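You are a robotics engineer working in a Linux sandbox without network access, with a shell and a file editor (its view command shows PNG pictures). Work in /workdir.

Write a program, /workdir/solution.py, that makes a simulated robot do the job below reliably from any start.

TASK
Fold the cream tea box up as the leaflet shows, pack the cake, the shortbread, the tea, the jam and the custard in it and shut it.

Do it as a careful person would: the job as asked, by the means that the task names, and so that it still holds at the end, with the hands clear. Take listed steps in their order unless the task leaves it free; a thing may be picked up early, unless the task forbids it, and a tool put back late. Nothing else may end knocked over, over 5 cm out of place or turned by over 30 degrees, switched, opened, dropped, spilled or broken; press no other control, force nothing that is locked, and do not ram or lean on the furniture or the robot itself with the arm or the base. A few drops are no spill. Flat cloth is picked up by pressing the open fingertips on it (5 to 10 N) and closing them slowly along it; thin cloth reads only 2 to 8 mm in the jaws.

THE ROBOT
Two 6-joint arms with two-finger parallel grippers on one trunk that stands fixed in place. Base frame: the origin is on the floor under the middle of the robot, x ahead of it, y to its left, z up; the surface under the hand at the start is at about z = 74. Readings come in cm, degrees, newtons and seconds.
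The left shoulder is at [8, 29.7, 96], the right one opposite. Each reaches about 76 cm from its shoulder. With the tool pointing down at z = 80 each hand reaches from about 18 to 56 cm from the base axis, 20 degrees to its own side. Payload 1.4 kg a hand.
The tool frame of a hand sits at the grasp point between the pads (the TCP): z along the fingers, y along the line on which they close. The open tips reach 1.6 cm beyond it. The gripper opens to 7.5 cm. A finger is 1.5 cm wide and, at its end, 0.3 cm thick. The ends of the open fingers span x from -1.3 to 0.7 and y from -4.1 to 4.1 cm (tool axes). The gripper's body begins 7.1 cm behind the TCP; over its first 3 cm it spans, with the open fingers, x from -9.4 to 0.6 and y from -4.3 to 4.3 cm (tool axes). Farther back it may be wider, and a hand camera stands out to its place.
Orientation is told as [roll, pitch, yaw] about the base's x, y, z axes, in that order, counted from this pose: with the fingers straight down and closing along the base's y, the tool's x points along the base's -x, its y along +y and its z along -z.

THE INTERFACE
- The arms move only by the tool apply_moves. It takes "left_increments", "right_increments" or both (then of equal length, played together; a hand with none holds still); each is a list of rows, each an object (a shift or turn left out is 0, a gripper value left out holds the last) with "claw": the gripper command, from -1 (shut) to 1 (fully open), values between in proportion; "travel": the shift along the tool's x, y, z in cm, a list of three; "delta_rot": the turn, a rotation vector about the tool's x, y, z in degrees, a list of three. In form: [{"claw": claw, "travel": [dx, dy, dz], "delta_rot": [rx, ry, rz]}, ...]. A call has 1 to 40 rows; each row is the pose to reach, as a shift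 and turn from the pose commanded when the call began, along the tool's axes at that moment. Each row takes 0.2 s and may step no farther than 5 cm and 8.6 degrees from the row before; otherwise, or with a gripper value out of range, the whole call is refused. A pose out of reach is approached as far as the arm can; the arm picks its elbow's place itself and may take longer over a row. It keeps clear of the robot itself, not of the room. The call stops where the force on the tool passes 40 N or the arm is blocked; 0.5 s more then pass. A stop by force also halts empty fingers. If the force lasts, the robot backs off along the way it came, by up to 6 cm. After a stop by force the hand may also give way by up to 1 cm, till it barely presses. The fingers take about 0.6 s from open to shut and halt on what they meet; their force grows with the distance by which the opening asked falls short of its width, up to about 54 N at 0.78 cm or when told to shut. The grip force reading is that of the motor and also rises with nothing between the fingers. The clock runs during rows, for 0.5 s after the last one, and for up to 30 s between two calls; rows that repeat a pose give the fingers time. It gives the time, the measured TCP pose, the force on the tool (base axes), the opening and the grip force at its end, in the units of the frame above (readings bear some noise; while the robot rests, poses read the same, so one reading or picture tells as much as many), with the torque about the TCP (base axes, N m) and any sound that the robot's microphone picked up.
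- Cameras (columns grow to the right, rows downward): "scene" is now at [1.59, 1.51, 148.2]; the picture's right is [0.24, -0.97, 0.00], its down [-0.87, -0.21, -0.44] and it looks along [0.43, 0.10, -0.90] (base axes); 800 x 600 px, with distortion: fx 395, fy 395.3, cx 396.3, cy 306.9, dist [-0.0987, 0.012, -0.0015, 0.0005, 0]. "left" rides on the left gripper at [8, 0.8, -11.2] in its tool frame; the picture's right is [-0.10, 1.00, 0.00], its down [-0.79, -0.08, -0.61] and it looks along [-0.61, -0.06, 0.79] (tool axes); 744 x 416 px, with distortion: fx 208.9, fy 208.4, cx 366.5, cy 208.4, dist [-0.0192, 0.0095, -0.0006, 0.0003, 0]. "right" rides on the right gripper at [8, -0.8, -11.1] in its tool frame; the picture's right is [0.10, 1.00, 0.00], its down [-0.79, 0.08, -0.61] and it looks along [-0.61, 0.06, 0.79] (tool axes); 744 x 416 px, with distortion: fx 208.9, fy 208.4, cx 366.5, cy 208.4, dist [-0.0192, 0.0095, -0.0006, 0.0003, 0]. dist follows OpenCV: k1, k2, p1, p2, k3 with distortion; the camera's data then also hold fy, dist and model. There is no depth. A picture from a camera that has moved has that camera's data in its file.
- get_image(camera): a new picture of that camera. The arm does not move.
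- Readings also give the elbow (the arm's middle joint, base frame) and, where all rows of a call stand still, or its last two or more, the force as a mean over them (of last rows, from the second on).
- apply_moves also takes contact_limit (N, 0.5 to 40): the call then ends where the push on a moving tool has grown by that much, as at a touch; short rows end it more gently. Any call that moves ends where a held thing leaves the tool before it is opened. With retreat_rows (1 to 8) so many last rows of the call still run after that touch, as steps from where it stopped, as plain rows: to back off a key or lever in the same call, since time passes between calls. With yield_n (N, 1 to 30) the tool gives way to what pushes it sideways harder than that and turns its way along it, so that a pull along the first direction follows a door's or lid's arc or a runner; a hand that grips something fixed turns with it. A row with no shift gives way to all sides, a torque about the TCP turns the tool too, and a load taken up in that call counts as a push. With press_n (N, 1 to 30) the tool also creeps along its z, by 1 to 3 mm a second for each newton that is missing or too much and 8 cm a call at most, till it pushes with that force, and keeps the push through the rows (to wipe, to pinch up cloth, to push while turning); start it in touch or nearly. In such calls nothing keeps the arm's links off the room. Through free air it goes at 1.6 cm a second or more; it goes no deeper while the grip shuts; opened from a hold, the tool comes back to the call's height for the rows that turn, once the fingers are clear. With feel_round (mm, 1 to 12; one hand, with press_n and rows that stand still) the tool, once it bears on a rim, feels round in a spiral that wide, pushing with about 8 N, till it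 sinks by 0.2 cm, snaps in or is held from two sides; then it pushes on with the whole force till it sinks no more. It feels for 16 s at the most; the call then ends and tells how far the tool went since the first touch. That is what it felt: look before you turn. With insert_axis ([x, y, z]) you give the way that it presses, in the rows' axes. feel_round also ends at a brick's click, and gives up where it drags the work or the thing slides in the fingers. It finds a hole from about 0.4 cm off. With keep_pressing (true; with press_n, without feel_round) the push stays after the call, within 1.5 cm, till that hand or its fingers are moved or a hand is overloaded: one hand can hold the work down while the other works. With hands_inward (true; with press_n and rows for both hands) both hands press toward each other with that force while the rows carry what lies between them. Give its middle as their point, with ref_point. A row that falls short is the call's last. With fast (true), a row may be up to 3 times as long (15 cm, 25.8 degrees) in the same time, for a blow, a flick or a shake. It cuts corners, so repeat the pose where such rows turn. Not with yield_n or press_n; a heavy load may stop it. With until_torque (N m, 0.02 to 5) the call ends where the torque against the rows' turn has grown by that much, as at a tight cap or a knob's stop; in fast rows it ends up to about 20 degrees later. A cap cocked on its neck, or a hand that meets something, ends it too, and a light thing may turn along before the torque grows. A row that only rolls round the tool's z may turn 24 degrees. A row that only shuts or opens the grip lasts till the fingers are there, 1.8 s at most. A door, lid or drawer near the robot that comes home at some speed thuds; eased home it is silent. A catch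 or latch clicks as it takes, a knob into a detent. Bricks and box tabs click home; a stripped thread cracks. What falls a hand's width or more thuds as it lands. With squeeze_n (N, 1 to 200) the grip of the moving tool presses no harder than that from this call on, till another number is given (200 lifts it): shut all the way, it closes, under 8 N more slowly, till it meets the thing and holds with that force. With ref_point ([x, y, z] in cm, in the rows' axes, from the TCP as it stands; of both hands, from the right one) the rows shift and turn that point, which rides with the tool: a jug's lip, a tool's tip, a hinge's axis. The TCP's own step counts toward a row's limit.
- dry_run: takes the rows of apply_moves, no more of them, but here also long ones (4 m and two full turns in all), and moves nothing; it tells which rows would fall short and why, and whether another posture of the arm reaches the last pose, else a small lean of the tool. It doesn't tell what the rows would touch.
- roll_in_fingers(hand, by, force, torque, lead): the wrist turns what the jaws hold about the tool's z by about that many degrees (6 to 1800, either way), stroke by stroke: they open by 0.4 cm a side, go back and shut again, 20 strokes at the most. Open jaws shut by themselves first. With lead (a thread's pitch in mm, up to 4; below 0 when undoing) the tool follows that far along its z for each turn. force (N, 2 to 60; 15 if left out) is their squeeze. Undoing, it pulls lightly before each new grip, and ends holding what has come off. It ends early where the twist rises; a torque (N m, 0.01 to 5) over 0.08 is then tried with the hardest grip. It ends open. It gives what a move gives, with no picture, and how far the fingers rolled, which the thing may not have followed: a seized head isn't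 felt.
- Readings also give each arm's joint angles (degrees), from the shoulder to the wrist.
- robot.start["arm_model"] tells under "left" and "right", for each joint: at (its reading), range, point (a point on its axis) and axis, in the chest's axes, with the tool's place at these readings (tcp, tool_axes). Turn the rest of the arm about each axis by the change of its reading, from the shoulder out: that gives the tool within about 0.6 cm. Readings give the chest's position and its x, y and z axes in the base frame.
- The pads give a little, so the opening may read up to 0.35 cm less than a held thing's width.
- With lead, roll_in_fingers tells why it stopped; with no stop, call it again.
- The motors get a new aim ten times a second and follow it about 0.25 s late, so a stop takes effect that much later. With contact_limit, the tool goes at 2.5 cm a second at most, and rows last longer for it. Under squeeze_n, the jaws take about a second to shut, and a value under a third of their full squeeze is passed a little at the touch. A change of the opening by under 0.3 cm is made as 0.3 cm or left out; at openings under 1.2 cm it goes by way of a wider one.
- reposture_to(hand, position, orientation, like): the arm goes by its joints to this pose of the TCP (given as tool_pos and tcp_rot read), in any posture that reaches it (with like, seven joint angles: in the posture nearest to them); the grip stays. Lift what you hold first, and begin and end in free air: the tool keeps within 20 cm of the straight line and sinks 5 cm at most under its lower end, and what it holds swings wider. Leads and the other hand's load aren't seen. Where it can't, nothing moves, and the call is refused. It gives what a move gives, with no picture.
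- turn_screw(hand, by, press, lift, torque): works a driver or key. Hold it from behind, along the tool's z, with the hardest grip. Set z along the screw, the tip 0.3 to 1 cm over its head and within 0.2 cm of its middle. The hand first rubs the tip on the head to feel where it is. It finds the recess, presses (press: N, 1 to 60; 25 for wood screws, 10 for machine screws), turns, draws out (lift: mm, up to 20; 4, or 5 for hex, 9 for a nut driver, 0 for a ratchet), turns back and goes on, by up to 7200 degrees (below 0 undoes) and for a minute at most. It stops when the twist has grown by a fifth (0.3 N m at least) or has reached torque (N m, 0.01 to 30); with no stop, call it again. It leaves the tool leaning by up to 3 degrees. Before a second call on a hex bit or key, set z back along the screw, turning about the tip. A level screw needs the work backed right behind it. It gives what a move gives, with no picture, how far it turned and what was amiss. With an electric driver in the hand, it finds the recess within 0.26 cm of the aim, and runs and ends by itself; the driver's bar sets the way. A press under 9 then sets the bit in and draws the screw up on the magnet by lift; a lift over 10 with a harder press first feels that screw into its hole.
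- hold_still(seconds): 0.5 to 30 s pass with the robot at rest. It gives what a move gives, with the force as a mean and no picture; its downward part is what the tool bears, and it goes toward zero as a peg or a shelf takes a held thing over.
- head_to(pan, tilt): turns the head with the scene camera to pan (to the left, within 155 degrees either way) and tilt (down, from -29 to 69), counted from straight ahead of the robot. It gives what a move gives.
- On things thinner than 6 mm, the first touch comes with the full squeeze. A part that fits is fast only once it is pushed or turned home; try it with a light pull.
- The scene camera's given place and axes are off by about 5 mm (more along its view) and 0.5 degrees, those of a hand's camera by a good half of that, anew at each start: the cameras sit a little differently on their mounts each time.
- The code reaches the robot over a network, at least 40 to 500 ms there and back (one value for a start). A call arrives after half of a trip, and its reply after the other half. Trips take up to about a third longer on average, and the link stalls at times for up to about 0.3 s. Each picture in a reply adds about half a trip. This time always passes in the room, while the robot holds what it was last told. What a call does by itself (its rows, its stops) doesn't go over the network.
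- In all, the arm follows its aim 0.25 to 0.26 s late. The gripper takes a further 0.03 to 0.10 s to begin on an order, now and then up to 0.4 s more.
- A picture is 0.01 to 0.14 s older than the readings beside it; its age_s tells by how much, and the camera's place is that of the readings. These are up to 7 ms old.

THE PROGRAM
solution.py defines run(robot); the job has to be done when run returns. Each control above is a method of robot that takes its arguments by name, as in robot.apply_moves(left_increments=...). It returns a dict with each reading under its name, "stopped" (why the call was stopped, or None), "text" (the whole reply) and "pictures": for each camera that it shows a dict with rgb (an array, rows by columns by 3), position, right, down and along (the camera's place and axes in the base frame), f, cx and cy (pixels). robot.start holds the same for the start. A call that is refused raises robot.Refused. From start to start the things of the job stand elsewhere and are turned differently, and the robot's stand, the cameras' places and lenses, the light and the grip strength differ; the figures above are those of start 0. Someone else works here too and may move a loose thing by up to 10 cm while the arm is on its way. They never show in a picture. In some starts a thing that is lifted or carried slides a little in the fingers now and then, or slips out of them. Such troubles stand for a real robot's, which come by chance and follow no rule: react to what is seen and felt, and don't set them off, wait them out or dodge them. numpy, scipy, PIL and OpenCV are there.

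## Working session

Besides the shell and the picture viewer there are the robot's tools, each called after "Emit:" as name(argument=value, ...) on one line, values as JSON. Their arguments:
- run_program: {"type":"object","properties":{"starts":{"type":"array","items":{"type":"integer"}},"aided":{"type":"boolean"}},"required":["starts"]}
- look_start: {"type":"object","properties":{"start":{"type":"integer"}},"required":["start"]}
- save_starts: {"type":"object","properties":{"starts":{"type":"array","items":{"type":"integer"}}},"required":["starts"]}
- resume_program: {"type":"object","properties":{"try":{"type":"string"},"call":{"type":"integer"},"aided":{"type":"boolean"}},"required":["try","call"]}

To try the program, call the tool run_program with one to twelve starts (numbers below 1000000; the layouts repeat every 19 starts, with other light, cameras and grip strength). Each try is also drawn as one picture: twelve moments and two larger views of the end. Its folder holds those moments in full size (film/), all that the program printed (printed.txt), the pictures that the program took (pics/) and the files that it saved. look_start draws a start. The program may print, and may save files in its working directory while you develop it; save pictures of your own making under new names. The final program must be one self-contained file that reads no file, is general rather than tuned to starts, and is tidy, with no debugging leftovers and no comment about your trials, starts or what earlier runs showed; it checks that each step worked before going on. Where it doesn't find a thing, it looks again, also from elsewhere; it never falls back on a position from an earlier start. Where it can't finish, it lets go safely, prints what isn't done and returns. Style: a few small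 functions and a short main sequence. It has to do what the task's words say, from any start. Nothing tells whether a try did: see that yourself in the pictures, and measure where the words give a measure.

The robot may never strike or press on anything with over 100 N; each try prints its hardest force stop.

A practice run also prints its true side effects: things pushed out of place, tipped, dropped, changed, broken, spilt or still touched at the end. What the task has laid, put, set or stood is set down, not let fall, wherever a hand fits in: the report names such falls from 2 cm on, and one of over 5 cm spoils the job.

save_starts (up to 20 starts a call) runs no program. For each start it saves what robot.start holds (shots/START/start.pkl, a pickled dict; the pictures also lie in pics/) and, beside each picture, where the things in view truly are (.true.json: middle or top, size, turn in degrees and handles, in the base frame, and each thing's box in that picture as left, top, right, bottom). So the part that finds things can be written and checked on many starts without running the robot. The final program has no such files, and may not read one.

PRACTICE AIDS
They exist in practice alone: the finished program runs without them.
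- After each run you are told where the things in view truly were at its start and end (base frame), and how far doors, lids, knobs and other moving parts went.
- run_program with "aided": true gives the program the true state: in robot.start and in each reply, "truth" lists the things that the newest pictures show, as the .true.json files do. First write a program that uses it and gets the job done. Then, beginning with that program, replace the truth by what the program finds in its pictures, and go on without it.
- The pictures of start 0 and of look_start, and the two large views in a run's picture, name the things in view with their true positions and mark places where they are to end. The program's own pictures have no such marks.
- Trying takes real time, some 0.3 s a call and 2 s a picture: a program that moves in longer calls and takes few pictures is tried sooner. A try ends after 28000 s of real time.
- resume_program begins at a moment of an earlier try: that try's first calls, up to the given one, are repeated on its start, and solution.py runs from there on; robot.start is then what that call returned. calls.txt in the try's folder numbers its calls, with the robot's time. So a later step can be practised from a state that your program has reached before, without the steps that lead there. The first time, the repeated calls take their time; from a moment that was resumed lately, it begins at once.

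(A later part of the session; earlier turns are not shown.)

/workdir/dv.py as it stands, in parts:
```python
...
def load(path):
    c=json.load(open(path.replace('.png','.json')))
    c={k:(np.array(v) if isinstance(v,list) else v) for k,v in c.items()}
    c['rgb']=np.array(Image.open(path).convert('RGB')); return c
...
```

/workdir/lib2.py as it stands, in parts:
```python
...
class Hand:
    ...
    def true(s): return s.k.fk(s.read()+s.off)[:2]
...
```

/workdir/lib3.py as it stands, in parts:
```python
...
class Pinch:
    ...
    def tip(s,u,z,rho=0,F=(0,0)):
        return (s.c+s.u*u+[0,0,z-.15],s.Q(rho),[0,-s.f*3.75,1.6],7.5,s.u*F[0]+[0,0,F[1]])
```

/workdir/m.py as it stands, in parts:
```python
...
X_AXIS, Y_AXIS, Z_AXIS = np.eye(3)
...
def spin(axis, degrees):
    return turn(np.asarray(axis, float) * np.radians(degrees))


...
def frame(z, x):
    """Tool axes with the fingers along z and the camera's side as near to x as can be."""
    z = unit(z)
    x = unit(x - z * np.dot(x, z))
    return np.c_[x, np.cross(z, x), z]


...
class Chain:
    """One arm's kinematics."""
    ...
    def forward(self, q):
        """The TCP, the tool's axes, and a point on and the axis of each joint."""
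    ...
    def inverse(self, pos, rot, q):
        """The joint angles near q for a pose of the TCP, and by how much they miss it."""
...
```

View /workdir/v/a.png

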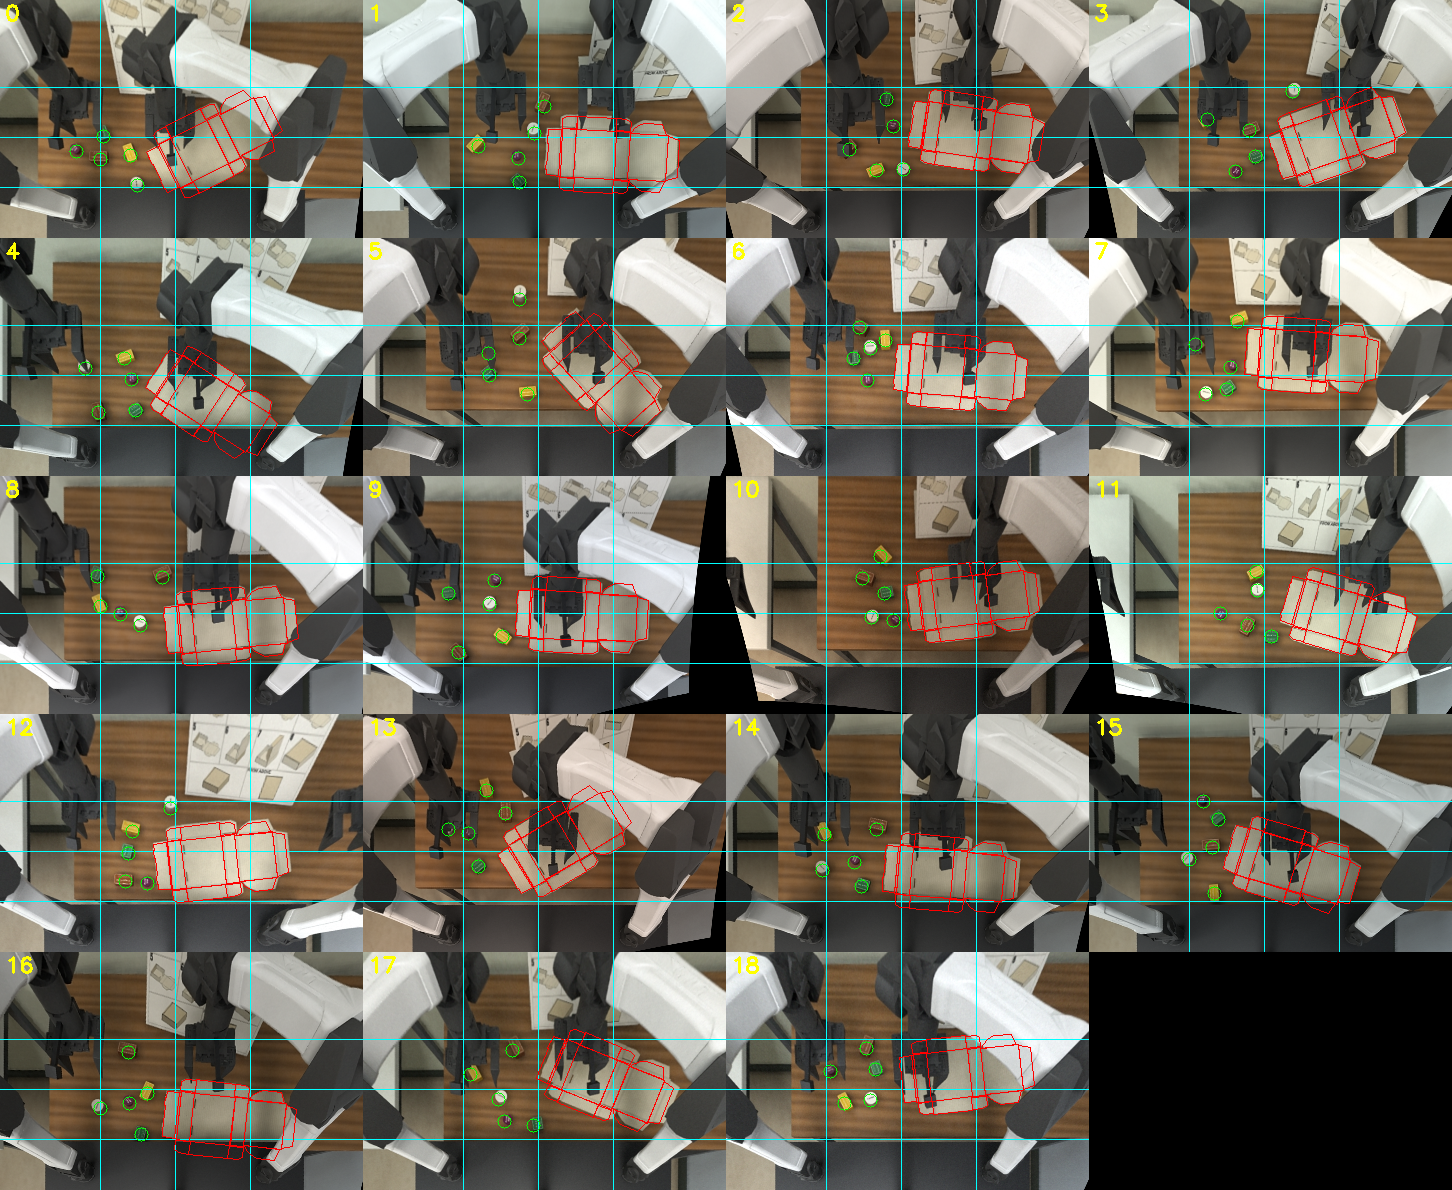

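```bash
cd /workdir; cat > t3.py <<'E'
from m import *
s=pickle.load(open('shots/12/start.pkl','rb'));C={k:Chain(s,k) for k in('left','right')}
print(np.degrees(C['left'].low),np.degrees(C['left'].high))
for k in C:
    t,R,P,A=C[k].forward(C[k].home);print(k,t,np.degrees(C[k].home));print(P);print((P-t)@R)
def solve(side,p,R):
    c=C[side];sh=c.points[0];az=np.arctan2(p[1]-sh[1],p[0]-sh[0])
    best=None
    for j6 in(-1.5,0,1.5):
        q=c.home.copy();q[5]=j6
        q,e=c.inverse(p,R,q)
        m=np.degrees(np.minimum(q-c.low,c.high-q)).min() if e<.05 else -e
        if best is None or m>best[0]:best=m,q
    return best
def Q(u,rho,side): r=np.radians(rho);return frame(u*np.sin(r)-[0,0,np.cos(r)],side)
ops={'far side':((9.65,-2),(1,0),5.32),'near side':((-9.65,-2),(-1,0),5.32),'far wing':((9.2,-22.5),(1,0),4.5),'near wing':((-9.2,-22.5),(-1,0),4.5),'flap':((0,-28.76),(0,-1),4.5),'inner':((0,14.13),(0,1),5)}
for th in(0,-15,15):
  for o in((38.5,-11),):
    B=spin(Z_AXIS,th);print('theta',th,o)
    for n,(c,u,L) in ops.items():
        c=np.r_[o,74.15]+B@np.r_[c,0];u=B@np.r_[u,0]
        for side in C:
          for sg in(1,-1):
            x=np.cross(Z_AXIS,u)*sg;out=[]
            for rho,tip in((-2,(L+.8,0)),(30,(L*.7,L*.7)),(0,(-4,.6))):
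                R=Q(u,rho,x);f=np.sign(R[:,1]@u);m,q=solve(side,c+u*tip[0]+[0,0,tip[1]]-R@[0,f*3.75,1.6],R);out.append((round(m),np.round(np.degrees(q)).astype(int).tolist()))
            if min(o_[0] for o_ in out)>-1: print('  ',n,side,'cam',x.round(1),[o_[0] for o_ in out],out[1][1])
E
python3 t3.py; python3 - <<'E'
import json,glob
for n in range(19):
    for f in glob.glob(f'/workdir/shots/{n}/pics/*.true.json'):
        T=json.load(open(f))['things']
        l=[t for t in T if 'leaflet' in t['name']]
        if l: print(n,{k:v for k,v in l[0].items() if k!='box'});break
E
```

```text
[-148.  -88.    2.  -88.    2. -118.] [173. 118. 175.  88. 178. 118.]
left [33.59 21.04 95.02] [15.96 13.29 96.44 70.1  90.55 15.71]
[[  6.    30.    91.91]
 [  7.92  29.45  96.  ]
 [ 13.76  27.78 121.69]
 [ 37.88  20.88 119.07]
 [ 41.7   19.79 111.68]
 [ 37.92  20.91 108.14]]
[[ 27.64   8.82   3.04]
 [ 25.7    8.31  -1.05]
 [ 19.71   6.88 -26.72]
 [ -4.42   0.06 -24.03]
 [ -8.2   -1.07 -16.63]
 [ -4.4   -0.   -13.1 ]]
right [ 28.32 -42.61  98.33] [-25.02   5.8   97.92  77.05  90.57 -24.39]
[[  6.   -30.    91.91]
 [  7.81 -30.84  96.  ]
 [ 10.23 -31.97 122.26]
 [ 33.09 -42.64 122.28]
 [ 36.58 -44.27 114.83]
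 [ 32.94 -42.61 111.35]]
[[ 22.35  12.39   6.75]
 [ 20.6   11.55   2.63]
 [ 18.59  10.36 -23.66]
 [ -4.38  -0.06 -24.02]
 [ -8.01  -1.63 -16.63]
 [ -4.41   0.01 -13.09]]
theta 0 (38.5, -11)
   far side right cam [0. 1. 0.] [12, 10, 8] [21, 33, 122, -4, 100, 108]
   far side right cam [-0. -1. -0.] [26, 57, 48] [33, 39, 110, 5, 106, -61]
   near side right cam [ 0. -1.  0.] [45, 24, 52] [34, 47, 95, 64, 74, -60]
   far wing right cam [0. 1. 0.] [38, 40, 41] [-14, 31, 128, -9, 83, 78]
   far wing right cam [-0. -1. -0.] [29, 29, 30] [2, 30, 131, -11, 91, -89]
   near wing right cam [ 0. -1.  0.] [25, 29, 30] [2, 40, 111, 59, 89, -89]
   near wing right cam [-0.  1. -0.] [28, 28, 42] [-14, 42, 108, 60, 97, 78]
   flap right cam [-1. -0.  0.] [50, 57, 53] [-1, 40, 109, 31, 120, -1]
   inner right cam [-1.  0.  0.] [22, 63, 40] [33, 48, 92, 22, 65, 37]
theta -15 (38.5, -11)
   far side right cam [-0.3 -1.   0. ] [30, 67, 47] [32, 40, 107, 11, 111, -47]
   near side right cam [-0.3 -1.   0. ] [53, 28, 51] [34, 47, 94, 60, 68, -45]
   far wing right cam [ 0.3  1.  -0. ] [28, 28, 28] [-15, 22, 146, -18, 90, 90]
   far wing right cam [-0.3 -1.   0. ] [41, 32, 45] [3, 24, 143, -15, 99, -74]
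   near wing right cam [-0.3 -1.   0. ] [16, 37, 39] [3, 33, 124, 51, 81, -74]
   near wing right cam [ 0.3  1.  -0. ] [11, 28, 28] [-15, 32, 127, 51, 90, 90]
   flap right cam [-1.   0.3 -0. ] [51, 54, 52] [-2, 34, 121, 33, 119, 15]
   inner right cam [-1.   0.3  0. ] [0, 68, 39] [31, 48, 93, 16, 70, 50]
theta 15 (38.5, -11)
   far side right cam [-0.3  1.   0. ] [24, 23, 23] [20, 36, 118, -3, 93, 95]
   far side right cam [ 0.3 -1.  -0. ] [24, 44, 46] [33, 39, 112, 1, 99, -74]
   near side right cam [ 0.3 -1.   0. ] [38, 22, 48] [34, 47, 96, 66, 81, -73]
   near side right cam [-0.3  1.  -0. ] [20, 23, 22] [21, 44, 101, 64, 87, 95]
   far wing right cam [-0.3  1.   0. ] [24, 50, 46] [-10, 41, 109, 2, 78, 68]
   far wing right cam [ 0.3 -1.  -0. ] [18, 17, 16] [2, 36, 118, -4, 84, -101]
   near wing right cam [ 0.3 -1.   0. ] [10, 17, 15] [2, 48, 96, 66, 96, -101]
   near wing right cam [-0.3  1.  -0. ] [47, 19, 50] [-10, 52, 87, 69, 102, 68]
   flap right cam [-1.  -0.3  0. ] [38, 58, 45] [2, 46, 96, 30, 119, -15]
   inner left cam [ 1.   0.3 -0. ] [0, 5, 7] [54, 65, 61, 83, 100, -108]
   inner right cam [-1.  -0.3  0. ] [31, 59, 42] [35, 48, 92, 29, 62, 23]
```

```bash
cd /workdir; cat > t4.py <<'E'
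from m import *
rows=[]
for r in('006','008'):
    st,LOG,PICS=pickle.load(open(f'runs/{r}_start12/log.pkl','rb'))
    for side,qc,q,rd,d,F,f,m in LOG:
        c=Chain(st,side);t,R,P,A=c.forward(rd);J=np.c_[np.cross(A,t-P)/100,A]
        tau=-J@np.r_[f,m]
        print(r,side[0],np.degrees(qc-rd),tau,'|',f,m)
E
python3 t4.py
```

```text
006 r [ 0.25  0.94 -1.01 -0.34  0.41 -0.9 ] [ 0.39 -0.44 -1.53 -1.14 -0.01 -0.21] | [-3.6 -3.  -0.5] [ 0.01  0.06 -0.04]
006 r [ 0.15  0.79  0.43 -0.63  0.41 -0.5 ] [-0.03  0.77  0.62  0.05 -0.08 -0.01] | [0.7 0.6 2.2] [-0.06  0.07 -0.04]
006 r [-0.05  4.54  2.05 -2.61 -1.66 -0.57] [-0.26  5.57  2.66 -0.63 -0.48 -0.09] | [-0.6  0.7 18. ] [ 0.1   0.04 -0.04]
006 l [ 0.21  0.56  1.06 -2.65 -1.42  1.27] [ 0.27  0.44  0.3  -0.06 -0.05 -0.03] | [0.3 0.7 1.6] [0.1  0.03 0.01]
006 l [ 0.48  0.74  0.66 -2.33  0.78  0.68] [0.44 0.6  0.52 0.13 0.03 0.04] | [1.1 0.9 1.6] [-0.05  0.05 -0.07]
006 l [ 0.28  0.92  0.66 -0.9   0.68  0.38] [0.42 0.66 0.41 0.03 0.04 0.02] | [0.7 1.1 2. ] [-0.02  0.05 -0.05]
006 l [ 0.28  1.86  0.82 -1.5   0.96  0.2 ] [ 0.57  2.45  0.88 -0.28  0.08 -0.  ] | [-0.4  2.5  8.5] [ 0.43 -0.1  -0.02]
006 l [ 1.46  2.01 -1.28 -3.93 -1.83  1.13] [ 1.17  1.02 -1.88 -1.77 -0.28  0.27] | [-4.6  8.4  7.8] [ 0.35 -0.05 -0.04]
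006 l [ 1.05  0.65 -1.46 -4.36 -3.43  1.16] [ 1.23 -0.4  -2.06 -1.42 -0.49  0.19] | [-2.9  7.   2.5] [0.23 0.08 0.02]
006 l [ 1.05 -0.3  -1.97 -4.45 -4.12  1.41] [ 0.9  -0.88 -2.14 -1.26 -0.54  0.24] | [-2.9  5.9  0.6] [ 0.21 -0.01  0.  ]
006 l [ 1.05 -2.3  -2.   -3.5  -4.12  1.41] [ 1.18 -2.27 -2.57 -1.03 -1.06  0.41] | [-1.7  5.9 -4.3] [ 0.16 -0.11 -0.04]
006 l [ 1.11 -2.15 -2.02 -3.54 -4.1   1.38] [ 0.74 -1.74 -1.52 -0.35 -0.64  0.23] | [-0.6  3.  -4.5] [-0.13 -0.14  0.05]
006 l [ 0.37 -1.47 -0.87  0.32 -0.68  0.34] [ 0.54 -1.05 -0.88 -0.27 -0.46  0.15] | [ 0.1  1.8 -2.5] [ 0.04 -0.03 -0.01]
006 l [-0.39 -1.64  1.01  0.56  0.51 -0.96] [ 0.14 -0.25  0.93  0.78 -0.17 -0.06] | [ 3.  -2.1 -2.7] [-0.08 -0.01  0.03]
006 l [ 0.06 -1.22 -0.73  2.86  1.47  0.84] [ 0.05 -0.66 -0.59 -0.09 -0.14  0.13] | [-0.3  0.7 -1.9] [-0.06 -0.03 -0.07]
006 l [ 0.25  0.79  0.66 -1.83  0.32  0.44] [ 0.09  0.66  0.62  0.16  0.13 -0.  ] | [ 0.9 -0.3  1.6] [-0.03  0.07 -0.05]
006 l [ 0.15  1.07  0.63 -0.98  0.32  0.34] [ 0.12  1.15  0.76  0.06  0.2  -0.03] | [0.6 0.  3.2] [-0.02  0.07 -0.03]
006 l [ 0.15  1.63  0.82 -1.58  0.56  0.23] [ 0.39  2.57  0.94 -0.48 -0.03  0.05] | [-0.2  1.8  8.6] [ 0.39 -0.05 -0.06]
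006 l [ 0.8   1.44 -1.26 -2.7  -1.77  0.81] [ 0.02 -0.32 -2.07 -1.51 -0.08  0.24] | [-4.7  4.5  2.6] [ 0.07 -0.06 -0.04]
006 l [ 1.18  0.51 -1.83 -4.13 -3.19  1.18] [ 1.02 -0.82 -2.64 -1.78 -0.53  0.32] | [-4.   7.4  1.8] [ 0.1  -0.02  0.  ]
006 l [ 1.18 -0.46 -2.01 -4.28 -3.65  1.33] [ 1.14 -1.38 -2.87 -1.69 -0.72  0.37] | [-3.7  7.6  0. ] [ 0.09 -0.08 -0.01]
006 l [ 1.18 -2.85 -2.16 -3.4  -3.55  1.33] [ 1.12 -1.37 -2.54 -1.42 -0.68  0.34] | [-2.9  6.8 -0.6] [ 0.05 -0.06 -0.02]
006 l [ 1.24 -3.48 -2.43 -2.59 -3.54  1.39] [ 1.22 -1.5  -2.56 -1.39 -0.7   0.34] | [-2.6  6.9 -1. ] [ 0.02 -0.02 -0.02]
006 l [ 1.29 -4.1  -2.62 -1.67 -3.63  1.44] [ 1.37 -1.34 -2.24 -1.23 -0.79  0.31] | [-1.8  6.6 -0.9] [ 0.08 -0.02 -0.01]
006 l [-0.26 -4.71 -0.02  3.84 -0.01 -0.88] [ 0.25  0.19  1.37  1.03 -0.09 -0.08] | [ 3.5 -2.1 -2. ] [-0.08 -0.03  0.01]
008 r [ 0.06  1.41 -1.61  1.69 -0.47  0.8 ] [-0.1  -1.03 -2.02 -1.71 -0.08  0.13] | [-7.2 -2.3 -1.6] [-0.05 -0.03  0.06]
008 r [ 0.06  1.34 -0.32 -0.03 -0.47  0.3 ] [-0.09  0.9   0.5  -0.07 -0.04  0.03] | [0.5 0.3 2.2] [-0.1   0.06  0.04]
008 r [-0.04  5.68  2.21 -3.64 -0.    0.39] [-0.05  7.14  2.94 -1.14  0.08  0.08] | [-0.9 -0.3 18.2] [-0.01 -0.13  0.05]
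008 l [ 0.22  1.47 -1.57 -0.68 -1.42  1.  ] [-0.58 -1.17 -2.33 -1.75 -0.04  0.16] | [-6.9  3.2 -1.1] [0.1  0.04 0.  ]
008 l [ 0.54  1.05  0.5  -0.92  0.52  0.76] [ 0.11  0.33  0.1  -0.09  0.07 -0.01] | [-0.1  0.4  0.9] [ 0.    0.05 -0.02]
008 l [ 0.44  1.34  0.01 -1.18  1.01  0.55] [ 0.33  1.49  0.43 -0.32  0.13  0.02] | [-0.8  1.5  3.9] [ 0.14  0.02 -0.05]
008 l [ 0.36  1.49 -1.29  0.   -0.4   0.61] [-0.76 -1.11 -2.57 -1.88  0.2   0.26] | [-7.9  4.1  1. ] [ 0.05 -0.06 -0.07]
008 l [ 0.23  1.17 -0.71 -1.08 -0.79  0.7 ] [-0.51 -0.45 -1.64 -1.34  0.2   0.12] | [-5.5  3.1  1.4] [ 0.08  0.   -0.02]
008 l [ 0.23 -1.73 -1.   -0.09 -0.97  0.65] [ 0.75 -0.9  -0.36  0.08 -0.48  0.11] | [ 1.1  1.  -2.1] [ 0.06 -0.05  0.  ]
008 l [ 0.23 -2.05 -1.04  0.48 -0.87  0.55] [ 0.24 -1.85 -0.99 -0.07 -0.5   0.2 ] | [ 0.2  0.6 -3.9] [ 0.03 -0.07 -0.06]
008 l [ 0.23 -1.86 -1.2   0.87 -0.87  0.55] [-0.05 -1.68 -0.9  -0.05 -0.43  0.16] | [-0.1  0.  -3.6] [ 0.06 -0.11 -0.02]
008 l [ 0.23 -1.76 -0.87  0.76 -0.87  0.45] [ 0.07 -1.4  -0.62  0.08 -0.4   0.12] | [ 0.5 -0.2 -3.2] [ 0.04 -0.09 -0.01]
008 l [-0.27 -2.    1.06  0.16  0.9  -0.46] [ 0.22  0.27  1.71  1.45 -0.13 -0.14] | [ 5.9 -3.6 -2. ] [-0.09  0.03  0.01]
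008 l [-0.16 -1.31  0.59 -1.04 -1.28  0.42] [ 1.03  0.38  1.65  1.01 -0.58 -0.02] | [ 5.9 -1.3 -1.4] [0.07 0.01 0.  ]
008 l [ 0.31  1.21 -0.66 -1.04 -0.04  0.6 ] [-1.02 -0.15 -1.64 -1.1   0.62  0.04] | [-6.2  1.8  2.2] [ 0.04  0.02 -0.08]
008 l [ 0.25  1.4  -0.95 -0.85  0.62  0.65] [-0.82 -0.04 -1.47 -1.01  0.66  0.02] | [-5.7  2.2  2.2] [-0.03  0.04 -0.07]
008 l [ 0.31 -0.87 -0.54  0.39  0.87  0.92] [ 0.11 -1.13 -1.26 -0.5  -0.08  0.2 ] | [-2.4  2.1 -1.6] [-0.08 -0.07 -0.05]
008 l [ 0.35 -1.13 -0.75  0.64  0.76  0.73] [-0.17 -0.98 -0.93 -0.34 -0.06  0.16] | [-1.6  0.9 -1.6] [-0.05 -0.04 -0.07]
008 l [ 0.32 -1.81 -0.9   0.69  0.64  0.7 ] [ 0.19 -1.78 -0.85 -0.04 -0.52  0.21] | [ 0.5  0.2 -4.1] [-0.04 -0.06 -0.04]
008 l [ 0.34 -1.75 -1.05  0.87  0.66  0.63] [-0.13 -1.58 -1.05 -0.21 -0.28  0.2 ] | [-0.9  0.4 -3.3] [-0.09 -0.09 -0.02]
008 l [-0.03 -1.49  0.6  -1.11 -1.45 -1.37] [ 1.08 -0.23  0.94  0.67 -0.61 -0.08] | [ 4.6 -0.4 -2.1] [0.05 0.08 0.08]
```

```bash
cd /workdir; ls; wc -l src/*.py *.py; cat src/a_geo.py
```

```text
an1.py
an2.py
an3.py
an4.py
dv.py
flat.py
geo0.py
kin.py
lib0.py
lib1.py
lib2.py
lib3.py
m.py
pics
runs
sheet.py
shots
solution.py
src
start0
t1.py
t2.py
t3.py
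t4.py
tips0.py
v
  192 src/a_geo.py
  318 src/b_see.py
   12 src/dbg.py
   16 an1.py
   29 an2.py
   14 an3.py
   24 an4.py
   23 dv.py
   68 flat.py
   22 geo0.py
   31 kin.py
   29 lib0.py
   30 lib1.py
   74 lib2.py
   37 lib3.py
  522 m.py
   14 sheet.py
  163 solution.py
   12 t1.py
   20 t2.py
   27 t3.py
    8 t4.py
   27 tips0.py
 1712 total
"""Folds the cream tea box, packs it and shuts it.

Lengths are in cm. The box's own frame has its origin on the table under the middle of the
floor panel, with X toward the box's left side, Y toward its front wall and Z up.
"""
import cv2
import numpy as np
from scipy.spatial.transform import Rotation

TABLE = 74.0
CARD = 0.3
X_AXIS, Y_AXIS, Z_AXIS = np.eye(3)


class GiveUp(Exception):
    """A step can't be done."""


# ---------------------------------------------------------------- geometry

def unit(v):
    v = np.asarray(v, float)
    return v / np.linalg.norm(v, axis=-1, keepdims=True)


def turn(rotvec):
    """The rotation matrix of a rotation vector in radians."""
    angle = np.sqrt(rotvec[0] ** 2 + rotvec[1] ** 2 + rotvec[2] ** 2)
    if angle < 1e-9:
        return np.eye(3)
    x, y, z = np.asarray(rotvec) / angle
    k = np.array([[0, -z, y], [z, 0, -x], [-y, x, 0]])
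    return np.eye(3) + np.sin(angle) * k + (1 - np.cos(angle)) * k @ k


def spin(axis, degrees):
    return turn(np.asarray(axis, float) * np.radians(degrees))


def rotvec_of(matrix):
    return Rotation.from_matrix(matrix).as_rotvec()


def frame(z, x):
    """Tool axes with the fingers along z and the camera's side as near to x as can be."""
    z = unit(z)
    x = unit(x - z * np.dot(x, z))
    return np.c_[x, np.cross(z, x), z]


def tool_axes(roll_pitch_yaw):
    return Rotation.from_euler('xyz', roll_pitch_yaw, degrees=True).as_matrix() @ np.diag([-1., 1, -1])


class Chain:
    """One arm's kinematics."""
    JOINTS = [0, 1, 3, 4, 5, 6]

    def __init__(self, start, side):
        model, chest = start['arm_model'][side], np.round(start['chest position'], 1)
        self.home = np.radians(model['at'])[self.JOINTS]
        self.low, self.high = np.radians(model['range'])[self.JOINTS].T
        self.points = np.array(model['point'])[self.JOINTS] + chest
        self.axes = unit(np.array(model['axis'])[self.JOINTS])
        self.tcp = np.array(model['tcp']) + chest
        self.tool = Rotation.from_matrix(np.array(model['tool_axes']).T).as_matrix()

    def forward(self, q):
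        """The TCP, the tool's axes, and a point on and the axis of each joint."""
        rot, shift, points, axes = np.eye(3), np.zeros(3), [], []
        for point, axis, angle in zip(self.points, self.axes, q - self.home):
            points.append(rot @ point + shift)
            axes.append(rot @ axis)
            rot = rot @ turn(axis * angle)
            shift = points[-1] - rot @ point
        return rot @ self.tcp + shift, rot @ self.tool, np.array(points), np.array(axes)

    def inverse(self, pos, rot, q):
        """The joint angles near q for a pose of the TCP, and by how much they miss it."""
        for _ in range(40):
            tcp, tool, points, axes = self.forward(q)
            error = np.r_[pos - tcp, 20 * rotvec_of(rot @ tool.T)]
            if np.abs(error).max() < 0.005:
                break
            jac = np.c_[np.cross(axes, tcp - points), 20 * axes].T
            step = np.linalg.solve(jac.T @ jac + 0.05 * np.eye(6), jac.T @ error)
            q = np.clip(q + step * min(1, 0.4 / np.abs(step).max()), self.low, self.high)
        return q, np.abs(error).max()


def block(xs, ys, zs):
    return np.array([(x, y, z) for x in xs for y in ys for z in zs], float)


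def hand_shape(opening):
    """The corners of the hand's convex parts, in tool axes."""
    parts = []
    for sign in (1, -1):
        blade = np.vstack([block((-0.6, 0.6), (0, 0.3), [1.6]), block((-3.4, 0.6), (0, 1.4), [-1.6]),
                           block((-5.6, 0.6), (0, 2.6), [-3.8]), block((-5.6, 0.6), (0, 3.0), [-5.5])])
        root = np.vstack([block((-9.4, 0.6), (0, 3.6), (-7.1, -5.4)), block([-5.6], (0, 2.6), [-3.8])])
        parts += [(part + [0, opening / 2, 0]) * [1, sign, 1] for part in (blade, root)]
    return parts + [block((-9.4, 0.6), (-4.3, 4.3), (-10.1, -7.1)), block((-7.6, -1.4), (-3, 3), (-20, -10.1)),
                    block((-1.4, 10), (-2.2, 2.2), (-14.2, -10.6))]


# ---------------------------------------------------------------- the blank

def both_halves(half):
    return half + [(-x, y) for x, y in half[::-1]]


def blank_panels():
    """For each panel: its parent, a point on its crease, the way out from there, its outline."""
    panels = {
        'floor': (None, (0, 0), (0, 0), both_halves([(9.65, -8.15), (9.65, 8.15)])),
        'front': ('floor', (0, 8.15), (0, 1), both_halves([(9.65, 8.15), (9.7, 13.46)])),
        'top': ('front', (0, 13.46), (0, 1), both_halves([(9.4, 13.46), (9.4, 14.13)])),
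        'inner': ('top', (0, 14.13), (0, 1), both_halves(
            [(9.35, 14.13), (9.1, 19.1), (6.9, 19.1), (6.8, 19.4), (3.6, 19.4), (3.5, 19.1)])),
        'back': ('floor', (0, -8.15), (0, -1), both_halves([(9.6, -8.15), (9.6, -13.46)])),
        'lid': ('back', (0, -13.46), (0, -1), both_halves([(9.2, -13.46), (9.2, -28.76)])),
        'flap': ('lid', (0, -28.76), (0, -1), both_halves([(8.75, -28.76), (7.55, -33.25)]))}
    side = [(9.65, -7.82), (14.97, -7.82), (14.97, 7.82), (9.65, 7.82)]
    ear = [(9.95, 7.82), (14.8, 7.82), (14.8, 11.9), (13.75, 13.65), (9.95, 13.65)]
    wing = [(9.2, -14.1), (10.2, -14.4), (11.2, -15.2), (12.4, -16.7), (13.7, -19.1), (13.7, -26.4), (9.2, -28.1)]
    for s, name in ((1, 'left'), (-1, 'right')):
        panels[name + ' side'] = ('floor', (s * 9.65, 0), (s, 0), np.array(side) * [s, 1])
        panels[name + ' front ear'] = (name + ' side', (0, 7.82), (0, 1), np.array(ear) * [s, 1])
        panels[name + ' back ear'] = (name + ' side', (0, -7.82), (0, -1), np.array(ear) * [s, -1])
        panels[name + ' wing'] = ('lid', (s * 9.2, 0), (s, 0), np.array(wing) * [s, 1])
    return panels


class Blank:
    """The card as hinged panels, with the edges and lines that a camera can see on it."""
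    PANELS = blank_panels()
    NAMES = list(PANELS)
    SCALE, CORNER = 20, np.array([-18, -36])

    def __init__(self):
        self.labels = np.full((58 * self.SCALE, 36 * self.SCALE), -1, np.int16)
        self.moved_by = np.eye(len(self.NAMES), dtype=bool)
        edges = []
        lines = [(0, (s * 3.7, 7.45), (s * 7.0, 7.45)) for s in (1, -1)]
        for i, (parent, point, out, outline) in enumerate(self.PANELS.values()):
            outline = np.array(outline, float)
            cv2.fillPoly(self.labels, [np.int32((outline - self.CORNER) * self.SCALE)], i)
            edges += [(i, a, b) for a, b in zip(outline, np.roll(outline, -1, 0))]
            if parent:
                self.moved_by[i] |= self.moved_by[self.NAMES.index(parent)]
                if self.NAMES[i] not in ('top', 'inner'):
                    lines.append((i, *outline[np.abs((outline - point) @ out) < 0.01]))
        samples = [(i, is_line, *point, *unit(np.subtract(b, a)))
                   for is_line, group in enumerate((edges, lines)) for i, a, b in group
                   for point in self.along(np.array(a), np.array(b))]
        samples = np.array(samples)
        self.panel, self.is_line = samples[:, 0].astype(int), samples[:, 1] > 0
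        self.point, self.tangent = (np.c_[samples[:, k:k + 2], np.zeros(len(samples))] for k in (2, 4))

    @staticmethod
    def along(a, b):
        count = int(np.linalg.norm(b - a) / 0.7)
        return [a + (b - a) * (k + 0.5) / count for k in range(count)]

    def place(self, pose, angles):
        """Each panel's rotation and shift from the flat drawing, and its crease's point and axis."""
        rots, shifts = [turn(Z_AXIS * pose[2])], [np.array([pose[0], pose[1], TABLE + CARD / 2])]
        pivots, axes = [shifts[0]], [Z_AXIS]
        for (parent, point, out, _), angle in zip(list(self.PANELS.values())[1:], angles):
            k, point, axis = self.NAMES.index(parent), np.array([*point, 0]), np.array([out[1], -out[0], 0])
            pivots.append(rots[k] @ point + shifts[k])
            axes.append(rots[k] @ axis)
            rots.append(rots[k] @ turn(axis * angle))
            shifts.append(pivots[-1] - rots[-1] @ point)
        return np.array(rots), np.array(shifts), np.array(pivots), np.array(axes)

    def label_at(self, flat):
        cells = np.clip((flat - self.CORNER) * self.SCALE, 0, np.array(self.labels.shape[::-1]) - 1).astype(int)
        return self.labels[cells[..., 1], cells[..., 0]]

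    def cast(self, rots, shifts, eye, rays):
        """The first panel on each ray (-1 for none), and how far away it is."""
        starts = np.einsum('pji,pj->pi', rots, eye - shifts)[:, None]
        rays = rays @ rots
        far = -starts[..., 2] / np.where(np.abs(rays[..., 2]) < 1e-6, 1e-6, rays[..., 2])
        labels = self.label_at(starts[..., :2] + rays[..., :2] * far[..., None])
        far[(labels != np.arange(len(rots))[:, None]) | (far < 0)] = np.inf
        return np.where(np.isfinite(far.min(0)), far.argmin(0), -1), far.min(0)


BLANK = Blank()
```

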